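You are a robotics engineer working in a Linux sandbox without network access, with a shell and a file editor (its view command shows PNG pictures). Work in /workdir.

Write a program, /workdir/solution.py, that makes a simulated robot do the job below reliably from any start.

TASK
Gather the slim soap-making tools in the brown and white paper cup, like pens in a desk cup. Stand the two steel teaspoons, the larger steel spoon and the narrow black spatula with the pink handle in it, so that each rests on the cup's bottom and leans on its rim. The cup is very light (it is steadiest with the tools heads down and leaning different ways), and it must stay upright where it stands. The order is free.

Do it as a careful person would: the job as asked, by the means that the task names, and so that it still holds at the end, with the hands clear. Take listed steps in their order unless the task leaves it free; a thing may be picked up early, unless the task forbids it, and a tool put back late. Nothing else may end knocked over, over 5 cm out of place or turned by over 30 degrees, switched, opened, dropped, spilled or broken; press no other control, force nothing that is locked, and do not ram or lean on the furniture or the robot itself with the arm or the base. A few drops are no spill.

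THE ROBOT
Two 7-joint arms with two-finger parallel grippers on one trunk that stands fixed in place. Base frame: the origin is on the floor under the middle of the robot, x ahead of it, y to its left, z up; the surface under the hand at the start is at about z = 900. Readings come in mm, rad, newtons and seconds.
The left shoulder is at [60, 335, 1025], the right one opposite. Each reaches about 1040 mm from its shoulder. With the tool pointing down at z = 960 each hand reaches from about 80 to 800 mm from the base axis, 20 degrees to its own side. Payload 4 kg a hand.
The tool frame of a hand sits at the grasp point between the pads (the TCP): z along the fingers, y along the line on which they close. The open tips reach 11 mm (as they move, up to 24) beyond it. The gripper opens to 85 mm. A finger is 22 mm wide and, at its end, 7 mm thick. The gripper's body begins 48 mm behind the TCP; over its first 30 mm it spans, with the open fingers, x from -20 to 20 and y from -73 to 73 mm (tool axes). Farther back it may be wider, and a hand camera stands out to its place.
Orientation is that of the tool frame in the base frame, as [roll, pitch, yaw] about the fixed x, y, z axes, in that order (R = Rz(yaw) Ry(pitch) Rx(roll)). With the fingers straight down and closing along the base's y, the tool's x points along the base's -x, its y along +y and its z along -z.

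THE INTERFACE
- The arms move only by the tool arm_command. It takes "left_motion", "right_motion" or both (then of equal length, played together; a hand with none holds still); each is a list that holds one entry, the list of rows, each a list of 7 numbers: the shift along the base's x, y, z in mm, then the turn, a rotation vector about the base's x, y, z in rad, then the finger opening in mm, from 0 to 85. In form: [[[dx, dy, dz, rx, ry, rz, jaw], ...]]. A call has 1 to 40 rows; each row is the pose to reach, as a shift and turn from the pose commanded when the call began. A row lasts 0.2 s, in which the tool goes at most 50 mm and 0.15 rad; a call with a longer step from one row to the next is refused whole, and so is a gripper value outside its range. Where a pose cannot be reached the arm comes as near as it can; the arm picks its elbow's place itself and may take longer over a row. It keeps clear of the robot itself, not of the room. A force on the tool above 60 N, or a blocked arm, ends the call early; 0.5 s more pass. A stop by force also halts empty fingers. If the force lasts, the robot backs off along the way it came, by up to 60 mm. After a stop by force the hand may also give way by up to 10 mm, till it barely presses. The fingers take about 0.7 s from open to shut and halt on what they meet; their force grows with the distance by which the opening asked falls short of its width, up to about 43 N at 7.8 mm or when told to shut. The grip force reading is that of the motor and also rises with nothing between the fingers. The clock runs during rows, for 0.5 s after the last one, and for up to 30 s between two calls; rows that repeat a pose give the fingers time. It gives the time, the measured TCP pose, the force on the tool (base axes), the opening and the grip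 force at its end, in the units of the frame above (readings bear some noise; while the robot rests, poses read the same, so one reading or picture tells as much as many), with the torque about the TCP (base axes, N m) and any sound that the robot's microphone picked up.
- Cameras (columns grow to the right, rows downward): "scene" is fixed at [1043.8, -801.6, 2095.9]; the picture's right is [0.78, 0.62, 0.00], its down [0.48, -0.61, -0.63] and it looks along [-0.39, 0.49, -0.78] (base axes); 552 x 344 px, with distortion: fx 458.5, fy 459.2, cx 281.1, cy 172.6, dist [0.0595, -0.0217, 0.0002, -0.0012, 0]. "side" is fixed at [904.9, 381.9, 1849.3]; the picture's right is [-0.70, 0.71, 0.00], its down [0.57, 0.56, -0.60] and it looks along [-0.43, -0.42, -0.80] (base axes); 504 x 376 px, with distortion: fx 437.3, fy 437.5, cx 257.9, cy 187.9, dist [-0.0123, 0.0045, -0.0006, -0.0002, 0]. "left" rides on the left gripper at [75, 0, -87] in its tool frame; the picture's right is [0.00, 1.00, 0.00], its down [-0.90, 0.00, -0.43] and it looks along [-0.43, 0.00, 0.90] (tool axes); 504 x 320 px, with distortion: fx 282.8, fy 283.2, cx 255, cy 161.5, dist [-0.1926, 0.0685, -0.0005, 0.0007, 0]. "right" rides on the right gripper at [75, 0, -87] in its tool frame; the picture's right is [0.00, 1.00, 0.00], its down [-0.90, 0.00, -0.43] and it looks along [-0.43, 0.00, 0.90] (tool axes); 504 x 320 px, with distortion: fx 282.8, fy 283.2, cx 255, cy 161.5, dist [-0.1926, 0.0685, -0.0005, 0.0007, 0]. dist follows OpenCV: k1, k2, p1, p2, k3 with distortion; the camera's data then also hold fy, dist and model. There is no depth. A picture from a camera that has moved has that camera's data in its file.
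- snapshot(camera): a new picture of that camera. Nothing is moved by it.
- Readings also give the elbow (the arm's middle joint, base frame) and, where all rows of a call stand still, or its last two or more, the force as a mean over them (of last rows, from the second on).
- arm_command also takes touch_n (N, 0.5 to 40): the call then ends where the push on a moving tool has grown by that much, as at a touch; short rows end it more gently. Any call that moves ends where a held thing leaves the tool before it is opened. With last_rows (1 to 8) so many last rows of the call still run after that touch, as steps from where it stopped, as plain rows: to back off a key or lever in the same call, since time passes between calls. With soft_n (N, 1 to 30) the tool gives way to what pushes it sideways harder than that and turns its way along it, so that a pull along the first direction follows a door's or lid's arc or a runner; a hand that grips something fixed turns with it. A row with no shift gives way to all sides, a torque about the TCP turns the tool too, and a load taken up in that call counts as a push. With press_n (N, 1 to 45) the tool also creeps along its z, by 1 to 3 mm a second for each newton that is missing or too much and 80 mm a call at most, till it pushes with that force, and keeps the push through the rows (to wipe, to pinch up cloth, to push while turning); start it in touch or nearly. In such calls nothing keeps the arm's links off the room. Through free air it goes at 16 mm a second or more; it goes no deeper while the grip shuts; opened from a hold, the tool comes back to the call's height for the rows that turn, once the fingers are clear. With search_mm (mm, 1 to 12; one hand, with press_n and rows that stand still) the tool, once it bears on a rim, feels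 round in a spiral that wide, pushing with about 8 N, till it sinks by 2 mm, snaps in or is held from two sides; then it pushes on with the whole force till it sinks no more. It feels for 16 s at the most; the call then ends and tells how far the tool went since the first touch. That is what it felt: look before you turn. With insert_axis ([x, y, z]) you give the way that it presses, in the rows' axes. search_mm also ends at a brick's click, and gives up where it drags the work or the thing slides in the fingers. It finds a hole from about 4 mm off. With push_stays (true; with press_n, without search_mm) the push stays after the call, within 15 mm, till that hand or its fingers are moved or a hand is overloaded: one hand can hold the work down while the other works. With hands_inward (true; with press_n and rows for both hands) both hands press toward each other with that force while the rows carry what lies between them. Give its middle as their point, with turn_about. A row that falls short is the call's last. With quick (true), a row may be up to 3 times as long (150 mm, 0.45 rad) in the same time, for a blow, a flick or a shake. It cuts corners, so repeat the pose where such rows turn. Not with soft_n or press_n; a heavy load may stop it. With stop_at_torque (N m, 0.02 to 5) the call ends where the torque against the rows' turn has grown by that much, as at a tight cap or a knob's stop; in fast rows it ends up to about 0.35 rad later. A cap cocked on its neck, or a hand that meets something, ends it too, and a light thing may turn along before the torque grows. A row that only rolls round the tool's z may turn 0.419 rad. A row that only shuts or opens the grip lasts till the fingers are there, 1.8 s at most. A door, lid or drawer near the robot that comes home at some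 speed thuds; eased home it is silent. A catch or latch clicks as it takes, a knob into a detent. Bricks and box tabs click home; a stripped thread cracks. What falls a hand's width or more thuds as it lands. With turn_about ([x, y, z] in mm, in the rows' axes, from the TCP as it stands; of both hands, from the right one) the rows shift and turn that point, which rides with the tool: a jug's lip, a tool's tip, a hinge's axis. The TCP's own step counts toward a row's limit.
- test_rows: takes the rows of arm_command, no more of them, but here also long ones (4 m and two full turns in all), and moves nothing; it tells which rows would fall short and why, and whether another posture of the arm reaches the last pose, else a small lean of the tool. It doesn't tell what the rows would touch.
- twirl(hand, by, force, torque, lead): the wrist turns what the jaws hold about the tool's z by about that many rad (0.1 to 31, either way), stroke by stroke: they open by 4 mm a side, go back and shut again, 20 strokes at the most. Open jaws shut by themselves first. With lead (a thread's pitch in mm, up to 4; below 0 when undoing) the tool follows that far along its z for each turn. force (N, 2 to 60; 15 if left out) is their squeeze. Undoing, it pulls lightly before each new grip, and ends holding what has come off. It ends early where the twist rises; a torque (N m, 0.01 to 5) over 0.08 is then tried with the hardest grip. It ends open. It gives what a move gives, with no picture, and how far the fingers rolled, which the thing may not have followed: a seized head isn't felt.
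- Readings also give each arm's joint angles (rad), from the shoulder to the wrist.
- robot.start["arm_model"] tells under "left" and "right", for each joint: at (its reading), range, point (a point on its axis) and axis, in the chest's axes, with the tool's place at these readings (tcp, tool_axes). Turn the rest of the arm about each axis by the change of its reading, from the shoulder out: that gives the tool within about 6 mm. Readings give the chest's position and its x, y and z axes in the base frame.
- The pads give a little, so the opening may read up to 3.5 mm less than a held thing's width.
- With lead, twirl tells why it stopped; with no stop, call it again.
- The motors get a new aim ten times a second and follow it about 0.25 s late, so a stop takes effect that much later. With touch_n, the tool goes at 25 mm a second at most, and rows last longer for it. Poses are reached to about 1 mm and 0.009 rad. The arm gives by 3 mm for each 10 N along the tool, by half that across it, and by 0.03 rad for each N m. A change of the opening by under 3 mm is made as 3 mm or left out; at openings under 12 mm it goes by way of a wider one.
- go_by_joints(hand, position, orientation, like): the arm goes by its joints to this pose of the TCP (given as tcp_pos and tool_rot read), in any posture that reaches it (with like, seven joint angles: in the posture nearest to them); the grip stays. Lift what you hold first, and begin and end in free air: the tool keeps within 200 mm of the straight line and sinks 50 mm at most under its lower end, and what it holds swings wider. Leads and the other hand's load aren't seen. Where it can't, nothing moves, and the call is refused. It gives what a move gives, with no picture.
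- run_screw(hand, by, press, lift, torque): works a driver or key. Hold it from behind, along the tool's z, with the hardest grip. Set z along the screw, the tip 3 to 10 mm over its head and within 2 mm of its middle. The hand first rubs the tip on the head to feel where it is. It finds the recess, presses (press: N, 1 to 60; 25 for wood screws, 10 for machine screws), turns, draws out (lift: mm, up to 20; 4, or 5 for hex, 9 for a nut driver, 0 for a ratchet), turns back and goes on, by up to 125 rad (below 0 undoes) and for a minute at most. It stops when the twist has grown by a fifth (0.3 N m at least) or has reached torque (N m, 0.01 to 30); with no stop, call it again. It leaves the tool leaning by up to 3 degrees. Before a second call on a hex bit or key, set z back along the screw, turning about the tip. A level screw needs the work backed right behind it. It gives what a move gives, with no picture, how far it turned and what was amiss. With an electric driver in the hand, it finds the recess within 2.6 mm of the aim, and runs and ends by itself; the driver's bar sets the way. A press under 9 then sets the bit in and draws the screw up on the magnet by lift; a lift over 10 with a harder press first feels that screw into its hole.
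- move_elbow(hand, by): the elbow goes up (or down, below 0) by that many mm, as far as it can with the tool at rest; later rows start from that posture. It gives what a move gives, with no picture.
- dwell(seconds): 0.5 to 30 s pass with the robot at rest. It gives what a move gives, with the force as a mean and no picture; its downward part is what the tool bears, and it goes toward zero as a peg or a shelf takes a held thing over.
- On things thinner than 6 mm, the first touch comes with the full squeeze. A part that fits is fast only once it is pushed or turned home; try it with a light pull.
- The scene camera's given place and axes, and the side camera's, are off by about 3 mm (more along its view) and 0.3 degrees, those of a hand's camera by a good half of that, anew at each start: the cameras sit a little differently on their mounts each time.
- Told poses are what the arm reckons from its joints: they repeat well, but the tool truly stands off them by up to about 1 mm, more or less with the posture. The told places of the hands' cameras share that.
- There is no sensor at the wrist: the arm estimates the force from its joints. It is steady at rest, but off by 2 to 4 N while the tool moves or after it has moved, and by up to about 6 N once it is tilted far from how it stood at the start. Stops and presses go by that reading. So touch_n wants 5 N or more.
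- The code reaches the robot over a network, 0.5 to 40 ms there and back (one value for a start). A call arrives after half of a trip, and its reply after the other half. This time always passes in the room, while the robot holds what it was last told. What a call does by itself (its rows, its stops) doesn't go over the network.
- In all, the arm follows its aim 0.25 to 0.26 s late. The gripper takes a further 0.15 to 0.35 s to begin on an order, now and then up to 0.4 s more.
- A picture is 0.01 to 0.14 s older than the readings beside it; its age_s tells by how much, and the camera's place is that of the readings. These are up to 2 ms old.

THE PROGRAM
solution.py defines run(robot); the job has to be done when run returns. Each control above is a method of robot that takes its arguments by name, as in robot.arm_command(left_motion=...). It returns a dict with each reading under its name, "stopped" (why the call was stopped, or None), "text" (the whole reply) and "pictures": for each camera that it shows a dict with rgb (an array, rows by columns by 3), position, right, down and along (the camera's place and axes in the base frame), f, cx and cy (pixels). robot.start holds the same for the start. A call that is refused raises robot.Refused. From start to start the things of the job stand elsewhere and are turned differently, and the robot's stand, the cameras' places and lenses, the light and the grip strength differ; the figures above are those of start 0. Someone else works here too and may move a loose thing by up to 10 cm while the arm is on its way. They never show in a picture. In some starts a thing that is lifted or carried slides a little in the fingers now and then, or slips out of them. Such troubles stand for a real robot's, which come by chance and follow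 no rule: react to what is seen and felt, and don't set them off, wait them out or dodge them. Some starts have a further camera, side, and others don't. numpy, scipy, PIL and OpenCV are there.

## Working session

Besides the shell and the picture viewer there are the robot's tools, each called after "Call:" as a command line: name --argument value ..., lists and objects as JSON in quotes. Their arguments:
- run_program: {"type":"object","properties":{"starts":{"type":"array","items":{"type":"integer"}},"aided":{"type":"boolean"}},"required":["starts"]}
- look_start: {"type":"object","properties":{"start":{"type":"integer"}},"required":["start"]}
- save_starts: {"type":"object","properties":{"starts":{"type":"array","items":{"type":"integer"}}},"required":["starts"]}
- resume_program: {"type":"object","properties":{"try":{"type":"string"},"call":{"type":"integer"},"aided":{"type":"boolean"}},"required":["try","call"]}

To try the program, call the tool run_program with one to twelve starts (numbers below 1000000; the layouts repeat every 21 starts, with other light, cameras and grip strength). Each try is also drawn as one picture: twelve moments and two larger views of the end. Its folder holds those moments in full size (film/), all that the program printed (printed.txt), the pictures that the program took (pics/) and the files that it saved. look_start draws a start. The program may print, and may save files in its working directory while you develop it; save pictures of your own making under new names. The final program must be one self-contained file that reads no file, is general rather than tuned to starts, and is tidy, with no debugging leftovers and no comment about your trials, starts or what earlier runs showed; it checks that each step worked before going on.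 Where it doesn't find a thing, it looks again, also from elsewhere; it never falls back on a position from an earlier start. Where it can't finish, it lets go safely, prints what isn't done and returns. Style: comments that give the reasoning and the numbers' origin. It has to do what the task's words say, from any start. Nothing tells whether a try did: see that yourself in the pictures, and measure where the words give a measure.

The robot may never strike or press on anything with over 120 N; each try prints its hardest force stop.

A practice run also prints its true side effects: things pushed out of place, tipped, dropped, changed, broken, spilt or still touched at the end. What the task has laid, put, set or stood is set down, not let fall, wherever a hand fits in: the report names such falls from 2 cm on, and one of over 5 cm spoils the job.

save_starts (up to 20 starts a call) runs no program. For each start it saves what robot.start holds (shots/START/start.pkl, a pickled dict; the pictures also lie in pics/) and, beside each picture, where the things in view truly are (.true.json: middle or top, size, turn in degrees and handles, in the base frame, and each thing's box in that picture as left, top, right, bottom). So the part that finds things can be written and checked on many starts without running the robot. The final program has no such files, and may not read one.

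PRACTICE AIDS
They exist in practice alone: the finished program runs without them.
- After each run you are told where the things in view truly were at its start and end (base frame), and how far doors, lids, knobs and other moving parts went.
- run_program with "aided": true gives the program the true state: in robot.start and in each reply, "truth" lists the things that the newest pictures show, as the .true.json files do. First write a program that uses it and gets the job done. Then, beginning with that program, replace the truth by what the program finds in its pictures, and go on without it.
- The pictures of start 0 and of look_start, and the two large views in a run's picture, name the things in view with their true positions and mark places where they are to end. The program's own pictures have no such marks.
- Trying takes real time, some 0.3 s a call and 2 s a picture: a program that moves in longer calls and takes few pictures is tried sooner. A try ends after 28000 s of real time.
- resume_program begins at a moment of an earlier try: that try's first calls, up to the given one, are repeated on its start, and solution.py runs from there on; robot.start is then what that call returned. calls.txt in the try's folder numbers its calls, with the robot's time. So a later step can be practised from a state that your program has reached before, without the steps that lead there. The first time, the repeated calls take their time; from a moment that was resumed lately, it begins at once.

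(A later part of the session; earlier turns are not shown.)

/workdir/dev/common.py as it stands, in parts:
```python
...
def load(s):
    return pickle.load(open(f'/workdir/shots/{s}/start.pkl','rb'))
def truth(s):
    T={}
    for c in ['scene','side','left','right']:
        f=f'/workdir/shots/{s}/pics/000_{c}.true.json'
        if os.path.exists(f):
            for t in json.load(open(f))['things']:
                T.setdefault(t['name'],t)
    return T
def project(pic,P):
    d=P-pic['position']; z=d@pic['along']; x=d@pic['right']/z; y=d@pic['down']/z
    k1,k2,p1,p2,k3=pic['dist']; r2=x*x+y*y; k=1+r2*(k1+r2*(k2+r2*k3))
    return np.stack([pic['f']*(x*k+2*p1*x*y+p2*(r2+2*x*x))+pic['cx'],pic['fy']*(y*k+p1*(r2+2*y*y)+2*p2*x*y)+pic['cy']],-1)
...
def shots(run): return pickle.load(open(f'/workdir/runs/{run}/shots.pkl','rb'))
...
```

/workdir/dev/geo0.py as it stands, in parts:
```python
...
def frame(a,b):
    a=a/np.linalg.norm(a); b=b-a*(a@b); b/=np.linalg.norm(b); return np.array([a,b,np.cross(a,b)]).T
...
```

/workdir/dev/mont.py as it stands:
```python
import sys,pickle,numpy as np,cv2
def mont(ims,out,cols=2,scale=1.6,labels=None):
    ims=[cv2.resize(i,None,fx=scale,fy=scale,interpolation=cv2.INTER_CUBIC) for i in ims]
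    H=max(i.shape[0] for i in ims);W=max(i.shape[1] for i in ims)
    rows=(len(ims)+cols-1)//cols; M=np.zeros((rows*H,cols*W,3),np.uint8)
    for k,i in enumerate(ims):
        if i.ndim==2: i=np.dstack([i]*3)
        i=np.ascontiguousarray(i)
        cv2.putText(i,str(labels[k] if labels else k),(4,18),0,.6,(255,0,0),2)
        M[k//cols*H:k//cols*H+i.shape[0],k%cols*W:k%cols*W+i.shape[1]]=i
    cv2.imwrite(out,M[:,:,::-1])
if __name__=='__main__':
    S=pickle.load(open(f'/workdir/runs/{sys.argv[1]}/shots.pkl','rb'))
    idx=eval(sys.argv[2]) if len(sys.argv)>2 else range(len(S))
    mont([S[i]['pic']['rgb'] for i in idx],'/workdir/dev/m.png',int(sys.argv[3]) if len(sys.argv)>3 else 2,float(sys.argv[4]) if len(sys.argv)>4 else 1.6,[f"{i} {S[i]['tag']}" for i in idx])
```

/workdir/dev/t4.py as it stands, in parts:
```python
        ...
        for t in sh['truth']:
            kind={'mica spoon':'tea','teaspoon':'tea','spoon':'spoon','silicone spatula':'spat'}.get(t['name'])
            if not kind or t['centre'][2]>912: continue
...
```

View /workdir/dev/m.png

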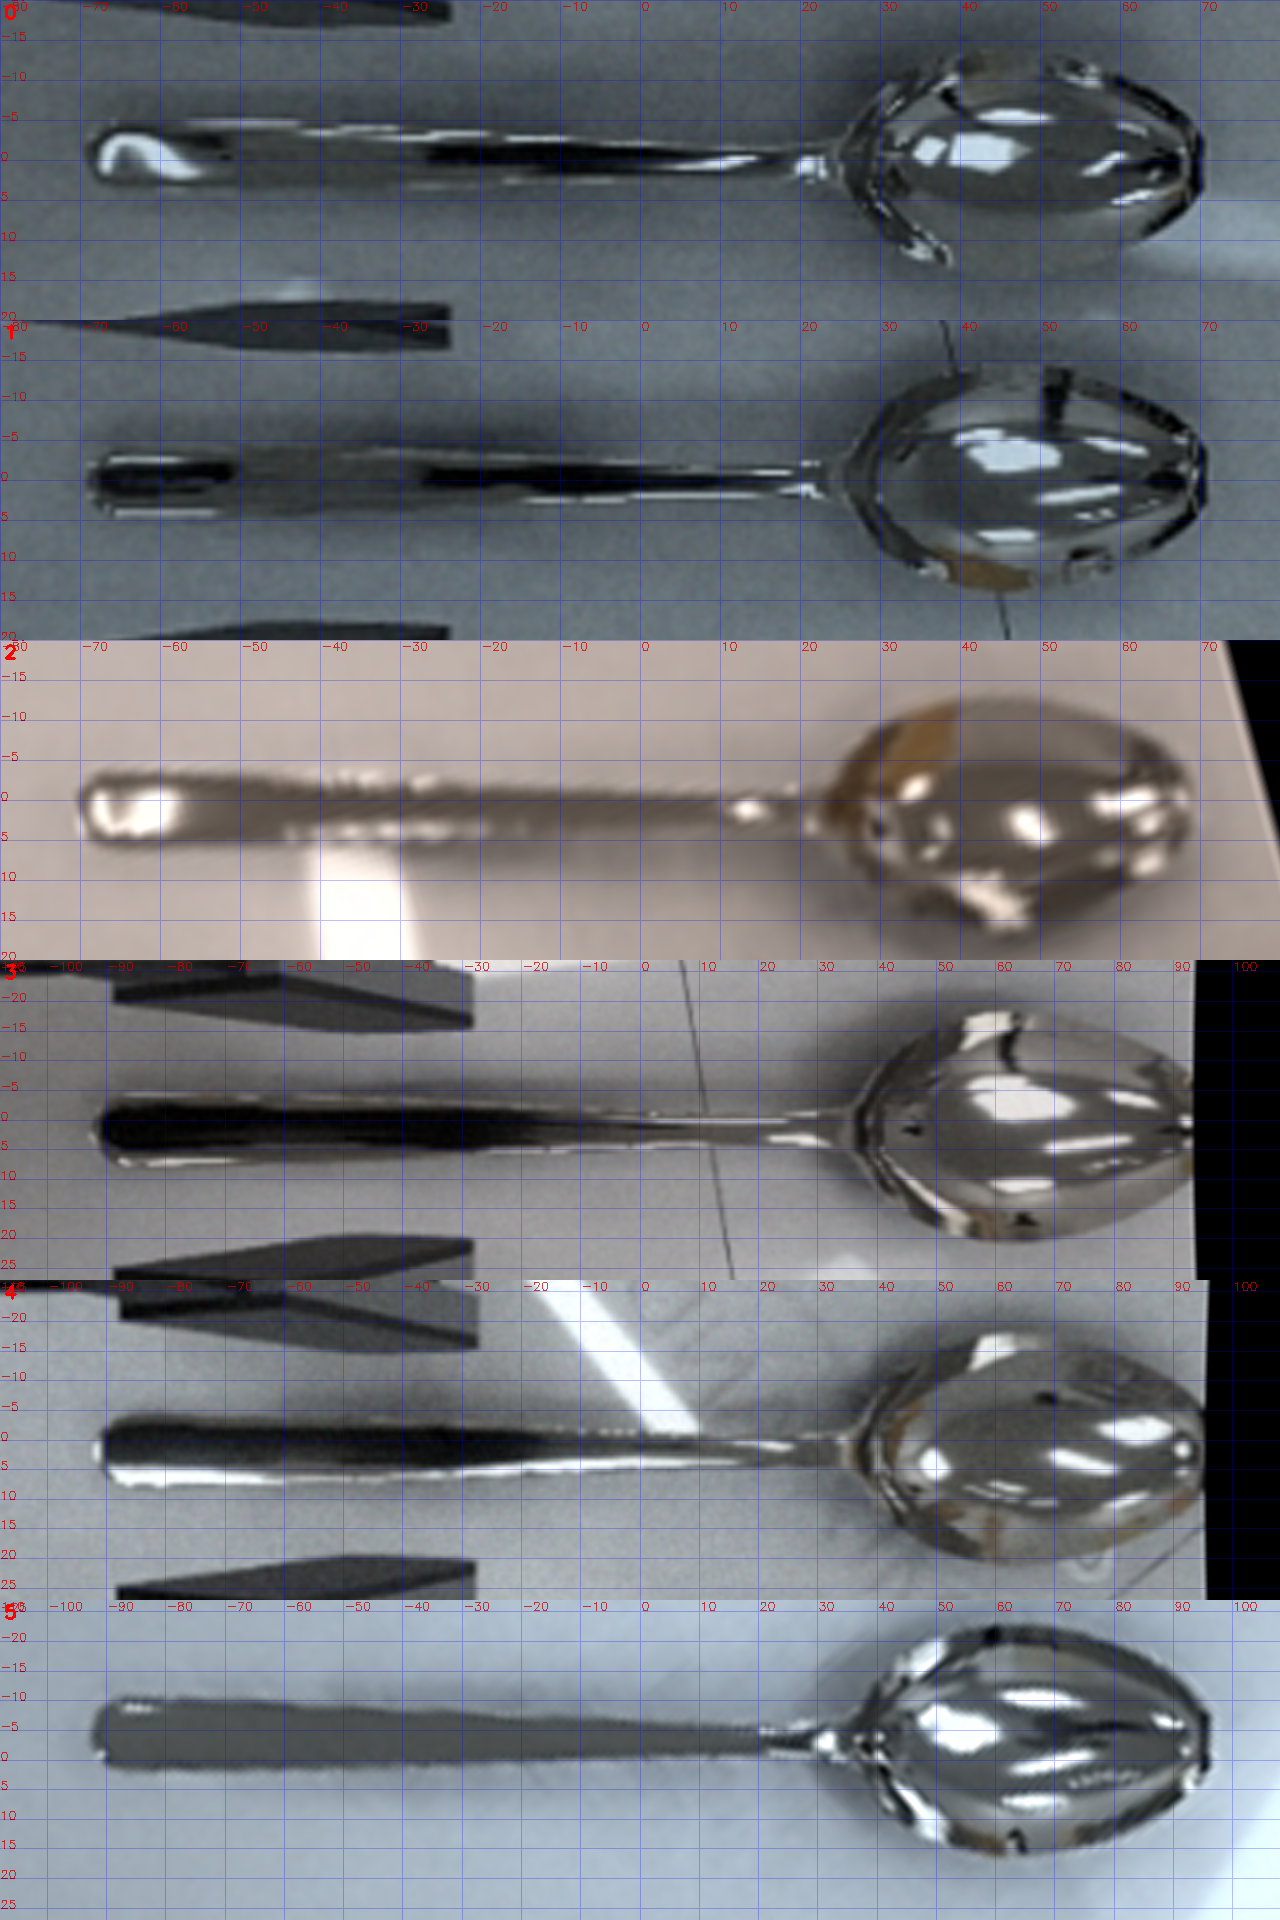

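View /workdir/dev/m2.png

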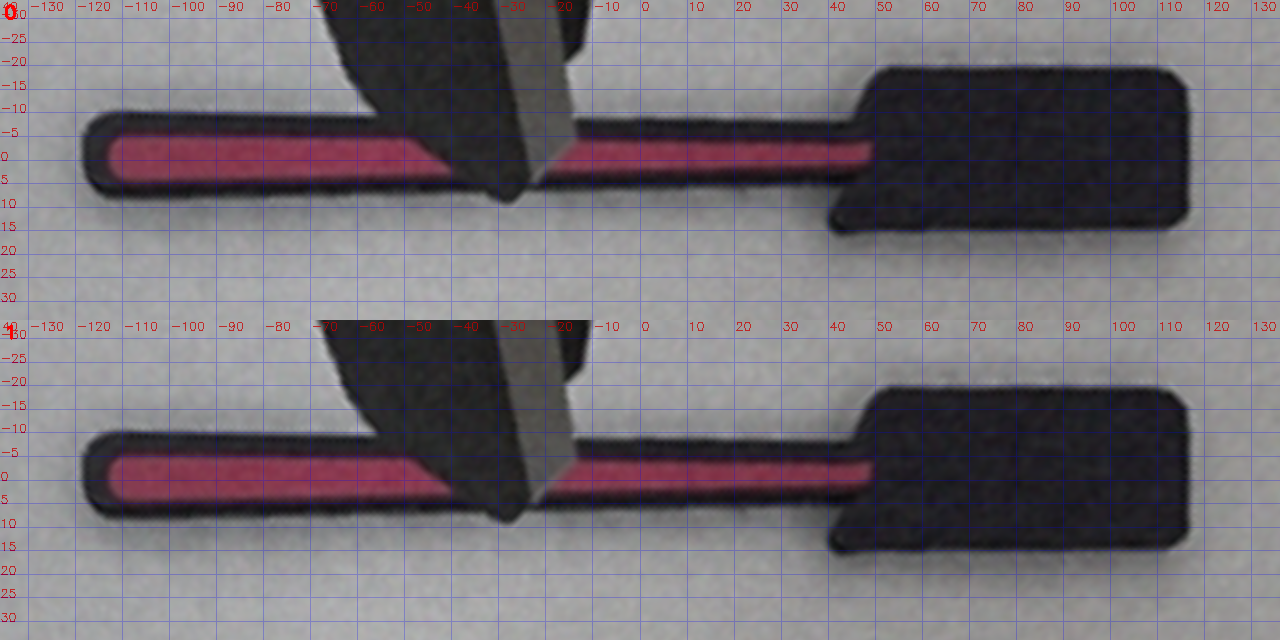

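```bash
cd /workdir/dev; cat > a_shapes.py <<'E'
import cv2
import numpy as np
from scipy import ndimage
from scipy.spatial.transform import Rotation as Rot

TABLE = 900.0
UP = np.array([0.0, 0.0, 1.0])


def unit(v):
    return v / np.linalg.norm(v, axis=-1, keepdims=True)


def heading(azimuth):
    """Level unit vector(s) for an azimuth in degrees."""
    a = np.radians(azimuth)
    return np.stack([np.cos(a), np.sin(a), 0 * a], -1)


def bearing(v):
    return np.degrees(np.arctan2(v[..., 1], v[..., 0]))


def wrap(degrees):
    return (degrees + 180) % 360 - 180


def pose(p, R=np.eye(3)):
    """4 x 4 pose(s) from position(s) and rotation matrix or matrices."""
    p = np.asarray(p, float)
    T = np.zeros(np.broadcast_shapes(p.shape[:-1], R.shape[:-2]) + (4, 4))
    T[..., :3, :3], T[..., :3, 3], T[..., 3, 3] = R, p, 1
    return T


def turn(axis, degrees):
    return Rot.from_rotvec(np.radians(degrees)[..., None] * np.eye(3)['xyz'.index(axis)]).as_matrix()


def flat(spot):
    """Pose(s) of a thing that lies on the table at (x, y, azimuth)."""
    spot = np.asarray(spot, float)
    return pose(spot * [1, 1, 0] + TABLE * UP, turn('z', spot[..., 2]))


def apply(T, points):
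    return points @ np.swapaxes(T[..., :3, :3], -1, -2) + T[..., None, :3, 3]


def moved(T, shift):
    return pose(T[..., :3, 3] + shift, T[..., :3, :3])


def box(x, y, z, step=14):
    """Points on the faces of a box with the given spans."""
    grid = np.stack(np.meshgrid(*[np.linspace(a, b, int((b - a) / step) + 2) for a, b in (x, y, z)], indexing='ij'), -1)
    face = np.ones(grid.shape[:3], bool)
    face[1:-1, 1:-1, 1:-1] = False
    return grid[face]


class Shape:
    """A tool as it lies: x toward its head, z up, origin on the table under its middle."""

    def __init__(self, name, profile, neck, scale=1.0):
        self.name = name
        self.x, self.half, self.top = np.array(profile, float).T * scale
        self.neck = neck * scale
        self.end, self.tip = self.x[0], self.x[-1]
        self.head = (self.neck + self.tip) / 2
        side = np.c_[self.x, self.half, self.top]
        ring = np.vstack([side, side[::-1] * [1, -1, 1]])
        length = np.r_[0, np.cumsum(np.linalg.norm(np.diff(ring, axis=0), axis=1))]
        along = lambda s: np.stack([np.interp(s, length, c) for c in ring.T], -1)
        s = np.linspace(1, length[-1] - 1, 140)
        self.outline = along(s)
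        self.outward = unit(np.cross(UP, along(s + 1) - along(s - 1)))

    def across(self, x, share, beyond=0.0):
        """Points at stations x, at a share of the half width and so many mm beyond that."""
        y = np.interp(x, self.x, self.half) * share + beyond
        return np.c_[x, y, np.interp(x, self.x, self.top)]


SPOON_PROFILE = [(-69.5, 0, 2), (-68.5, 3, 2), (-65, 4.2, 2), (-52, 4.1, 1.5), (-42, 3.8, 3), (-30, 3.2, 5.5),
                 (-15, 2.6, 8.7), (0, 2, 11.5), (15, 1.6, 13.5), (23, 1.7, 13), (25.5, 3, 12), (28, 6.5, 11),
                 (32, 10.3, 10.5), (38, 13.2, 10.5), (45, 14.2, 10.5), (52, 13.4, 10.5), (60, 10.8, 10.5),
                 (66, 7, 10.5), (69.5, 3, 10.5), (70.3, 0, 10.5)]
SPATULA_PROFILE = [(-117.5, 0, 5), (-116.5, 4.5, 5), (-112, 7.7, 5), (43, 5.2, 5), (44, 14, 4), (48, 17, 4),
                   (112, 17, 3), (116, 15, 3), (117.5, 11, 3), (117.6, 0, 3)]
TEASPOON = Shape('teaspoon', SPOON_PROFILE, 25)
SPOON = Shape('larger spoon', SPOON_PROFILE, 25, 1.35)
SPATULA = Shape('spatula', SPATULA_PROFILE, 44)

CUP_HEIGHT, CUP_FLOOR = 112.0, 5.0
CUP_BANDS = ((22, 46), (68, 91))


def cup_wall(azimuth, height):
    """Points on the cup's outside, from its foot's middle."""
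    height = np.asarray(height, float)[..., None]
    return heading(azimuth) * (30 + 12.5 * height / CUP_HEIGHT) + height * UP


def finger_boxes(opening):
    """One finger and its linkage as boxes in the tool frame."""
    g = opening / 2
    tip = 24 - 13 * (opening / 85) ** 2
    parts = [((-11, 11), (g, g + 7), (tip - 38, tip)), ((-11, 11), (g + 7, g + 14), (tip - 38, tip - 7)),
             ((-19, 19), (g * 0.6, g + 20), (-50, tip - 37))]
    for t in np.linspace(0, 1, 5):
        y, z = (1 - t) * (g + 30) + t * (62 + g / 4), (1 - t) * (tip - 44) - t * 62
        parts.append(((-14, 14), (y - 18, y), (z - 12, z)))
    return parts
E
cat > b_vision.py <<'E'


def climb(score, x, spread, rounds=12, n=120):
    """Maximise score(rows of parameters) by sampling round the best so far."""
    rng = np.random.default_rng(0)
    x, root = np.array(x, float), np.diag(np.array(spread, float))
    for _ in range(rounds):
        tries = x + rng.normal(size=(n, len(x))) @ root.T
        best = tries[np.argsort(-score(tries))[:n // 8]] - x
        root = np.linalg.cholesky(0.8 * best.T @ best / len(best) + 0.2 * root @ root.T)
        x = x + best.mean(0)
    return x, float(score(x[None])[0])


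def seen_mean(values, least=0.5):
    """Mean of the values in view (not NaN); it fades where under that share is in view."""
    return np.nansum(values, -1) / np.maximum(np.isfinite(values).sum(-1), least * values.shape[-1])


class View:
    """One picture with its camera. What the hand's own fingers hide reads as NaN."""

    def __init__(self, picture, hand=None, opening=None, mount=np.zeros(3)):
        self.lens = picture
        self.pos = np.array(picture['position']) + (0 if hand is None else hand[:3, :3] @ mount)
        self.axes = np.array([picture['right'], picture['down'], picture['along']])
        rgb = cv2.GaussianBlur(picture['rgb'].astype(np.float32), (0, 0), 0.6) + 8
        hidden = np.zeros(rgb.shape[:2], np.uint8)
        if opening is not None:
            for part in finger_boxes(opening):
                for side in (1, -1):
                    corners = self.project(apply(hand, box(*part) * [1, side, 1]))
                    cv2.fillConvexPoly(hidden, cv2.convexHull(corners.round().astype(np.int32)), 1)
        hidden = cv2.dilate(hidden, np.ones((3, 3))) > 0
        rgb /= np.median(rgb[~hidden], axis=0)
        rgb[hidden] = np.nan
        r, g, b = np.log(rgb).transpose(2, 0, 1)
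        self.bright = np.log(rgb.mean(2))
        self.darkest = np.where(hidden, np.nan, cv2.erode(np.nan_to_num(self.bright), np.ones((3, 3)))).astype(np.float32)
        self.brown = np.clip(np.minimum(r - b, 2 * (g - b)), 0, 0.8) * np.clip((r - g) / 0.15, 0, 1)
        self.pink = np.clip(np.minimum(r - g, 2 * (b - g) + 0.2), 0, 0.5)
        self.colour = np.maximum(np.abs(r - g), np.abs(r - b))

    def project(self, points):
        d = (points - self.pos) @ self.axes.T
        z = np.maximum(d[..., 2], 1e-3)
        x, y = d[..., 0] / z, d[..., 1] / z
        k1, k2, p1, p2, k3 = self.lens['dist']
        r2 = np.minimum(x * x + y * y, 1.8)
        k = 1 + r2 * (k1 + r2 * (k2 + r2 * k3))
        u = self.lens['f'] * (x * k + 2 * p1 * x * y + p2 * (r2 + 2 * x * x)) + self.lens['cx']
        v = self.lens['fy'] * (y * k + 2 * p2 * x * y + p1 * (r2 + 2 * y * y)) + self.lens['cy']
        return np.stack([u, v], -1).clip(-999, 9999).astype(np.float32)

    @staticmethod
    def pixels(image, uv):
        rows = uv.reshape(len(uv), -1, 2)
        return cv2.remap(image, rows, None, cv2.INTER_LINEAR, borderValue=np.nan).reshape(uv.shape[:-1])

    def at(self, image, points):
        return self.pixels(image, self.project(points))

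    def profile(self, image, points, outward, offsets):
        """The image so many pixels outward of each point."""
        uv = self.project(points)
        way = self.project(points + outward) - uv
        way /= np.linalg.norm(way, axis=-1, keepdims=True).clip(1e-6)
        return [self.pixels(image, uv + np.float32(k) * way) for k in offsets]


def mount_error(picture, hand, opening):
    g = opening / 2 - 0.3
    edges = [((10, g + 1.5, 9.2), (10, g + 6, 9.2), (0, 0, 1), 8), ((8, g, 9.2), (-7, g, 9.2), (0, -1, 0), 8),
             ((-10, g, 5), (-10, g, -24), (0, -1, 0), 10), ((10, g + 7, 8), (10, g + 7, 2), (0, 1, 0), 4),
             ((-10, g + 1, -26.5), (-10, g + 3, -26.5), (0, 0, -1), 4)]
    points = np.vstack([np.linspace(a, b, n) * [1, s, 1] for a, b, _, n in edges for s in (1, -1)])
    outward = np.vstack([np.tile(o, (n, 1)) * [1, s, 1] for _, _, o, n in edges for s in (1, -1)]) @ hand[:3, :3].T
    view, error = View(picture), np.zeros(3)

    def score(shifts):
        inner, outer = view.profile(view.bright, apply(hand, points - shifts[:, None]), outward, (-width, width))
        return seen_mean(np.tanh((outer - inner) / 0.7))

    for width, spread in ((4, 2.5), (1, 0.7)):
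        error, quality = climb(score, error, [spread] * 3)
    return error, quality


def body_score(view, shape, poses):
    """How well a dark body of this shape, with bright table on both sides and past its ends, lies at each pose."""
    at = lambda image, points: view.at(image, apply(poses, points))
    score = []
    for x, shares, gap in ((np.linspace(shape.end + 4, shape.neck - 12, 14), (-0.5, 0.5), 7),
                           (np.linspace(shape.neck + 7, shape.tip - 5, 7), (-0.8, -0.4, 0, 0.4, 0.8), 9)):
        inside = np.mean([at(view.darkest, shape.across(x, s)) for s in shares], 0)
        outside = np.minimum(*[at(view.bright, shape.across(x, s, s * gap)) for s in (1, -1)])
        score.append(seen_mean(np.tanh((outside.clip(None, 0.1) - inside) / 0.4) + (outside + 0.45).clip(-1, 0), 0.7))
    ends = at(view.bright, shape.across(np.array([shape.end - 7, shape.tip + 8, shape.end - 14, shape.tip + 15]), 0))
    score = np.sqrt(np.prod(np.clip(score, 1e-3, None), 0)) + seen_mean((ends + 0.3).clip(-1, 0), 1)
    pink = seen_mean(at(view.pink, shape.across(np.linspace(shape.end + 8, shape.neck - 5, 12), 0)))
    return score + (pink - 0.3 if shape is SPATULA else -2 * pink)


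def edge_score(view, shape, poses, width):
    """How well the outline lies on edges that have calm background outside them."""
    inner, outer, far = view.profile(view.bright, apply(poses, shape.outline),
                                     shape.outward @ np.swapaxes(poses[:, :3, :3], 1, 2), (-width, width, width + 2))
    step = np.tanh((outer - inner) / 0.3)
    return seen_mean(0.7 * np.abs(step) + 0.3 * step - 0.6 * np.tanh(np.abs(far - outer) / 0.3), 0.3)


def fit_tool(view, shape, spot, spread=5.0):
    """The tool's (x, y, azimuth) near a guess, and how sure that is."""
    spot, _ = climb(lambda s: body_score(view, shape, flat(s)), spot, [spread, spread, spread], 8)
    for width, spread in ((2, 2), (0.9, 0.7)):
        spot, edges = climb(lambda s: edge_score(view, shape, flat(s), width), spot, [spread] * 3, 8)
    return spot, body_score(view, shape, flat([spot]))[0], edges


def table_grid(step):
    x, y = np.meshgrid(np.arange(150, 1250, step), np.arange(-850, 850, step), indexing='ij')
    return np.stack([x, y, 0 * x + TABLE], -1).astype(float)


def find_tools(view):
    """All tools in one view, as (sureness, shape, spot): a dark head first, then a handle in any direction."""
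    grid = table_grid(3)
    dark = np.nan_to_num(-view.at(view.darkest, grid + 8 * UP)).clip(0, 0.8)
    blob = ndimage.gaussian_filter(dark, 3) - ndimage.gaussian_filter(dark, 11)
    peaks = (blob == ndimage.maximum_filter(blob, 9)) & (blob > 0.12)
    azimuth = np.arange(0, 360, 3.0)
    found = []
    for head in grid[peaks][np.argsort(-blob[peaks])[:40]]:
        fits = []
        for shape in (TEASPOON, SPOON, SPATULA):
            spots = np.vstack([(head - heading(azimuth) * (shape.head + slide)) * [1, 1, 0] + azimuth[:, None] * UP
                               for slide in ((-18, -6, 6, 18) if shape is SPATULA else (-5, 5))])
            scores = body_score(view, shape, flat(spots))
            if scores.max() > 0.25:
                spot, body, edges = fit_tool(view, shape, spots[scores.argmax()])
                fits.append((body + edges, shape, spot, body, edges))
        found += fits
    return found


def cup_score(view, places):
    """How well the brown and white bands of a cup that stands at each (x, y) show."""
    foot = np.c_[places[:, :2], np.full(len(places), TABLE)]
    azimuth = bearing(view.pos - foot)[:, None] + np.linspace(-55, 55, 7)
    at = lambda height: view.at(view.brown, foot[:, None] + cup_wall(azimuth, height))
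    brown = np.minimum(at(34), at(79))
    white = np.maximum(at(57), at(101))
    return seen_mean(brown.clip(0, 0.5) - white, 0.8) / 0.5


def fit_cup(view, place):
    """The cup's (x, y) near a guess, from the edges of its bands."""
    def score(places):
        foot = np.c_[places[:, :2], np.full(len(places), TABLE)][:, None]
        facing = bearing(view.pos - foot)
        steps = []
        for band in CUP_BANDS:
            for height, way in zip(band, (-1, 1)):
                points = foot + cup_wall(facing + np.linspace(-60, 60, 15), height)
                inner, outer = view.profile(view.brown, points, way * UP, (-width, width))
                steps.append(inner - outer)
        return seen_mean(np.hstack(steps), 0.8)

    place, _ = climb(lambda p: cup_score(view, p), place, [5, 5], 6, 64)
    for width in (2, 1):
        place, _ = climb(score, place, [width, width], 6, 64)
    return place, cup_score(view, place[None])[0]
E
cat > data.py <<'E'
import glob,os,pickle,numpy as np,time,warnings
from common import load,truth,shots
from mont import mont
exec(open('/workdir/dev/a_shapes.py').read()+open('/workdir/dev/b_vision.py').read())
np.set_printoptions(precision=2,suppress=True,linewidth=200)
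def hand_of(st,h): return pose(st[h+'_tcp_pos'],Rot.from_euler('xyz',st[h+'_tool_rot']).as_matrix())
_c={}
def cal(s,h):
    if (s,h) not in _c:
        st=load(s); _c[s,h]=mount_error(st['pictures'][h],hand_of(st,h),st[h+'_opening'])[0]
    return _c[s,h]
KIND={'mica spoon':TEASPOON,'teaspoon':TEASPOON,'spoon':SPOON,'silicone spatula':SPATULA}
def tspot(t): return np.array([*t['centre'][:2],t['yaw']+180*(t['name']=='silicone spatula')],float)
def views(pat,tags=None,c=1):
    for run in sorted(glob.glob('/workdir/runs/'+pat)):
        if not os.path.exists(run+'/shots.pkl'): continue
        s=int(run.split('start')[1])
        for i,sh in enumerate(shots(os.path.basename(run))):
            h=sh['cam']
            if tags and sh['tag'] not in tags: continue
            v=View(sh['pic'],hand_of(sh['st'],h),sh['st'][h+'_opening'],cal(s,h)*c) if h in('left','right') else View(sh['pic'])
            yield os.path.basename(run),i,s,sh,v
def draw(v,items,k=2,rgb=None):
    im=cv2.resize(v.lens['rgb'],None,fx=k,fy=k,interpolation=cv2.INTER_CUBIC)
    m=cv2.resize(np.isnan(v.bright).astype(np.uint8),None,fx=k,fy=k,interpolation=cv2.INTER_NEAREST)>0
    im[m]=im[m]//2+[0,0,60]
    for P,col in items:
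        for u in (v.project(P).reshape(-1,2)+.5)*k: cv2.circle(im,(int(u[0]),int(u[1])),1,col,-1)
    return im
E
cat > t5.py <<'E'
from data import *
ims=[]
for run,i,s,sh,v in views('011*',('survey','fixed')):
    t0=time.time(); F=find_tools(v); dt=time.time()-t0
    T=[(KIND[t['name']],tspot(t)) for t in truth(s).values() if t['name'] in KIND]
    line=f'{run} {i} {sh["cam"]} {dt:.1f}s:'
    for tot,shape,spot,body,edges in sorted(F,key=lambda f:-f[0]):
        e=[(np.hypot(*(spot-p)[:2]),abs(wrap(spot[2]-p[2]))) for k,p in T if k is shape]; e=min(e)
        ok=e[0]<8 and e[1]<6
        if ok or tot>.7: line+=f' [{shape.name[:3]} {"ok %.1f"%e[0] if ok else "XX %.0f"%e[0]} {body:.2f} {edges:.2f}]'
    print(line)
    if s==8: ims.append(draw(v,[(apply(flat(f[2]),f[1].outline),(255,0,0)) for f in F if f[0]>.7]))
mont(ims[:6],'m.png',2,.9)
E
python t5.py
```

```text
011_start0 0 left 0.7s: [tea ok 1.7 0.78 0.41] [tea ok 2.3 0.72 0.43] [lar XX 563 0.58 0.33] [lar XX 675 0.48 0.24]
011_start0 1 left 0.6s:
011_start0 2 left 0.8s: [tea ok 1.7 0.79 0.46] [tea ok 2.3 0.77 0.38] [lar XX 669 0.61 0.27] [lar XX 559 0.56 0.21] [tea XX 8 0.50 0.22]
011_start0 3 right 1.0s: [tea ok 4.5 0.76 0.54] [lar XX 554 0.65 0.30] [lar ok 2.9 0.59 0.31] [tea ok 4.2 0.46 0.44] [lar XX 663 0.51 0.28]
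011_start0 4 right 0.5s: [spa ok 4.9 1.19 0.47] [lar ok 5.0 0.20 0.35]
011_start0 5 right 0.8s: [lar ok 4.3 0.90 0.62] [lar ok 4.3 0.90 0.62] [tea XX 583 0.65 0.36] [tea XX 539 0.48 0.37] [tea XX 576 0.51 0.35] [spa XX 429 0.47 0.28] [spa XX 429 0.47 0.28]
011_start0 6 scene 1.8s: [spa ok 2.6 1.17 0.47] [lar ok 2.2 0.70 0.59] [tea XX 553 0.79 0.49] [tea ok 6.3 0.76 0.50] [tea XX 208 0.74 0.30] [tea ok 6.6 0.59 0.42] [lar XX 789 0.65 0.29] [lar XX 789 0.64 0.29] [lar XX 666 0.58 0.33] [tea XX 592 0.60 0.23] [tea XX 556 0.41 0.38] [lar XX 559 0.46 0.33]
011_start0 7 side 1.8s: [spa ok 4.1 1.18 0.51] [spa ok 4.1 1.18 0.51] [lar ok 1.7 0.91 0.56] [tea ok 1.7 0.73 0.54] [tea XX 565 0.58 0.43] [tea ok 1.3 0.59 0.38] [tea XX 579 0.68 0.29] [lar XX 389 0.36 0.52] [lar XX 5 0.61 0.24] [spa XX 426 0.43 0.40] [spa XX 85 0.36 0.37] [tea XX 370 0.21 0.51]
011_start15 0 left 0.8s: [tea ok 2.0 0.69 0.29] [lar XX 542 0.53 0.23]
011_start15 1 left 0.6s:
011_start15 2 left 1.0s: [tea ok 2.9 0.86 0.49] [spa ok 5.6 0.66 0.54] [tea ok 0.8 0.82 0.37] [lar XX 529 0.64 0.28] [lar XX 539 0.59 0.26] [tea XX 1 0.53 0.24]
011_start15 3 right 1.0s: [spa ok 6.3 1.19 0.51] [tea ok 6.1 0.85 0.60] [tea ok 5.5 0.81 0.51] [lar XX 529 0.68 0.37] [lar XX 532 0.67 0.31] [tea XX 1 0.58 0.22]
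011_start15 4 right 0.8s: [spa XX 8 0.57 0.39] [lar XX 137 0.68 0.25] [spa XX 28 0.46 0.39] [lar XX 137 0.45 0.36] [tea XX 494 0.45 0.35] [spa XX 74 0.37 0.34]
011_start15 5 right 0.6s: [spa ok 6.2 1.19 0.57] [lar ok 4.5 0.88 0.60] [tea XX 544 0.77 0.30] [lar XX 8 0.62 0.22] [spa XX 138 0.50 0.32] [tea XX 494 0.40 0.40] [spa XX 6 0.42 0.28]
011_start15 6 scene 1.2s: [spa ok 6.1 0.93 0.58] [tea XX 10 0.56 0.47] [tea ok 7.3 0.54 0.44] [spa XX 2 0.44 0.40] [spa XX 2 0.44 0.40] [tea XX 473 0.47 0.31] [tea XX 469 0.49 0.28]
011_start15 7 side 1.1s: [spa ok 2.6 1.16 0.61] [tea ok 1.5 0.67 0.46] [lar XX 537 0.55 0.38] [lar ok 5.1 0.46 0.46] [spa XX 42 0.49 0.33] [spa XX 4 0.43 0.39] [tea XX 186 0.46 0.34]
011_start3 0 left 0.4s: [tea ok 1.3 0.84 0.54] [lar XX 284 0.68 0.35] [tea XX 8 0.55 0.23]
011_start3 1 left 0.9s: [tea XX 406 0.42 0.40]
011_start3 2 left 1.4s: [tea ok 2.9 0.87 0.53] [tea ok 1.1 0.86 0.55] [lar XX 13 0.61 0.46] [lar XX 279 0.66 0.34] [tea XX 191 0.56 0.40] [lar XX 191 0.56 0.40] [tea XX 3 0.56 0.20]
011_start3 3 right 1.2s: [spa ok 2.3 1.20 0.49] [tea ok 3.5 0.87 0.64] [lar ok 3.4 0.90 0.55] [tea ok 3.9 0.78 0.59] [lar XX 183 0.66 0.38] [lar XX 269 0.64 0.37] [tea XX 204 0.59 0.34] [tea XX 185 0.56 0.37] [spa XX 140 0.48 0.31] [lar XX 4 0.49 0.24]
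011_start3 4 right 0.7s: [spa ok 3.2 1.11 0.59] [spa ok 7.5 1.03 0.50] [lar XX 161 0.48 0.45] [tea XX 319 0.37 0.48]
011_start3 5 right 0.9s: [spa ok 3.1 1.18 0.45] [lar ok 5.2 0.64 0.50] [tea XX 183 0.59 0.22] [tea XX 185 0.39 0.32] [tea ok 6.8 -0.01 0.50]
011_start3 6 scene 1.5s: [spa XX 10 1.16 0.39] [lar XX 10 0.74 0.57] [tea XX 9 0.67 0.50] [tea XX 8 0.61 0.47] [tea XX 185 0.61 0.40] [tea XX 195 0.56 0.42] [lar XX 270 0.53 0.35] [lar XX 183 0.46 0.38] [lar XX 5 0.60 0.21] [spa XX 5 0.34 0.45] [spa XX 5 0.34 0.45]
011_start3 7 side 1.2s: [spa ok 4.8 1.16 0.40] [lar ok 5.7 0.39 0.44] [lar XX 674 0.37 0.38] [tea ok 6.5 0.14 0.27]
011_start4 0 left 0.4s: [tea ok 0.9 0.69 0.36] [lar XX 612 0.55 0.25]
011_start4 1 left 0.4s:
011_start4 2 left 0.6s: [tea ok 2.3 0.73 0.30] [tea ok 1.7 0.69 0.34] [lar XX 605 0.56 0.20] [lar XX 350 0.48 0.22]
011_start4 3 right 1.2s: [spa ok 2.4 1.18 0.46] [tea ok 0.8 0.89 0.57] [lar ok 1.8 0.72 0.55] [tea ok 1.1 0.72 0.47] [lar XX 331 0.65 0.33] [tea XX 364 0.66 0.31] [lar XX 603 0.63 0.32] [tea XX 334 0.44 0.35] [tea XX 3 0.49 0.29]
011_start4 4 right 1.1s: [lar ok 1.3 0.58 0.47] [tea XX 369 0.43 0.29]
011_start4 5 right 0.8s: [spa ok 2.2 1.15 0.47] [lar ok 0.9 0.85 0.39] [tea ok 0.4 0.79 0.38] [lar XX 329 0.64 0.27] [tea XX 335 0.57 0.33]
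011_start4 6 scene 1.5s: [tea XX 11 0.76 0.50] [spa XX 11 0.78 0.45] [spa XX 11 0.78 0.45] [lar XX 15 0.64 0.45] [tea XX 383 0.67 0.39] [lar XX 344 0.60 0.41] [tea ok 6.3 0.31 0.50] [tea XX 7 0.47 0.33] [lar XX 603 0.37 0.33]
011_start4 7 side 1.4s: [tea ok 3.1 0.72 0.57] [lar XX 1343 0.63 0.46] [tea XX 748 0.63 0.44] [tea ok 4.5 0.42 0.41] [lar XX 329 0.36 0.39] [spa XX 1185 0.27 0.46]
011_start5 0 left 1.2s: [tea ok 1.7 0.78 0.40] [tea ok 0.8 0.68 0.43] [lar XX 441 0.60 0.39]
011_start5 1 left 0.9s:
011_start5 2 left 1.6s: [tea ok 0.3 0.88 0.59] [tea ok 0.8 0.88 0.51] [lar XX 312 0.67 0.27] [lar XX 439 0.61 0.31] [tea XX 304 0.44 0.32] [tea XX 3 0.47 0.28] [tea XX 4 0.57 0.18] [lar XX 4 0.50 0.20] [lar ok 0.8 0.01 0.53]
011_start5 3 right 1.2s: [tea ok 4.6 0.81 0.45] [lar ok 3.9 0.65 0.55] [tea ok 5.2 0.68 0.38] [spa ok 4.1 0.50 0.55] [tea XX 303 0.70 0.29] [lar XX 314 0.64 0.29] [lar XX 436 0.61 0.26] [spa XX 9 0.29 0.55] [tea XX 305 0.42 0.36]
011_start5 4 right 0.4s: [spa ok 5.5 1.19 0.32]
011_start5 5 right 0.9s: [spa ok 4.5 0.75 0.54] [spa ok 4.6 0.75 0.54] [lar ok 3.4 0.68 0.37] [lar ok 3.4 0.68 0.37] [tea XX 301 0.56 0.21]
011_start5 6 scene 1.7s: [spa ok 3.7 1.17 0.59] [spa ok 3.7 1.17 0.59] [lar ok 2.3 0.80 0.64] [tea ok 0.9 0.80 0.54] [tea XX 305 0.69 0.39] [tea XX 312 0.66 0.41] [lar XX 315 0.55 0.41] [spa XX 291 0.39 0.48] [tea XX 215 0.44 0.35] [tea XX 327 0.24 0.51] [spa XX 1 0.36 0.36] [tea ok 1.8 0.34 0.34]
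011_start5 7 side 2.3s: [tea ok 2.8 0.90 0.61] [tea ok 3.3 0.90 0.51] [spa ok 5.9 0.79 0.60] [lar ok 3.5 0.74 0.53] [lar XX 316 0.70 0.41] [lar XX 437 0.69 0.38] [tea XX 306 0.47 0.42] [tea XX 312 0.55 0.34] [lar XX 4 0.43 0.28] [lar XX 4 0.43 0.28]
011_start8 0 left 0.9s: [tea ok 2.5 0.72 0.34] [tea ok 2.9 0.66 0.26] [lar XX 179 0.54 0.23]
011_start8 1 left 1.1s:
011_start8 2 left 1.4s: [lar ok 1.2 0.86 0.49] [lar ok 1.2 0.86 0.49] [tea ok 1.9 0.84 0.48] [tea XX 152 0.69 0.39] [lar XX 161 0.63 0.26] [tea XX 211 0.57 0.30] [lar XX 7 0.52 0.23] [lar XX 7 0.52 0.23] [tea XX 185 0.40 0.34]
011_start8 3 right 1.2s: [lar ok 2.2 0.80 0.43] [lar ok 2.2 0.80 0.43] [tea ok 3.4 0.72 0.39] [tea XX 191 0.60 0.37] [lar XX 164 0.55 0.23]
011_start8 4 right 0.7s: [tea XX 1014 0.88 0.37] [lar XX 842 0.63 0.40] [spa ok 4.5 0.57 0.46] [tea XX 1013 0.62 0.35]
011_start8 5 right 0.7s: [lar XX 9 0.79 0.39] [tea XX 211 0.55 0.38] [tea XX 184 0.44 0.41] [tea XX 221 0.51 0.27]
011_start8 6 scene 1.9s: [tea XX 8 0.71 0.56] [tea XX 10 0.71 0.51] [spa XX 10 0.61 0.44] [tea XX 745 0.66 0.35] [tea XX 745 0.66 0.35] [lar XX 603 0.58 0.43] [tea XX 299 0.52 0.43] [lar XX 357 0.58 0.34] [lar XX 847 0.50 0.36] [lar XX 847 0.50 0.36] [lar XX 160 0.50 0.36] [tea XX 15 0.40 0.34] [lar ok 7.7 0.02 0.38]
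011_start8 7 side 1.9s: [spa ok 5.5 0.88 0.58] [tea XX 1048 0.89 0.46] [tea XX 8 0.73 0.47] [tea XX 1034 0.70 0.39] [lar XX 11 0.57 0.48] [lar XX 861 0.66 0.34] [tea XX 1041 0.64 0.36] [spa XX 798 0.50 0.48] [lar XX 176 0.53 0.36] [lar XX 857 0.52 0.35] [lar XX 857 0.47 0.38] [spa XX 776 0.36 0.48] [spa XX 3 0.37 0.42] [tea XX 152 0.51 0.21] [tea XX 215 0.39 0.32]
```

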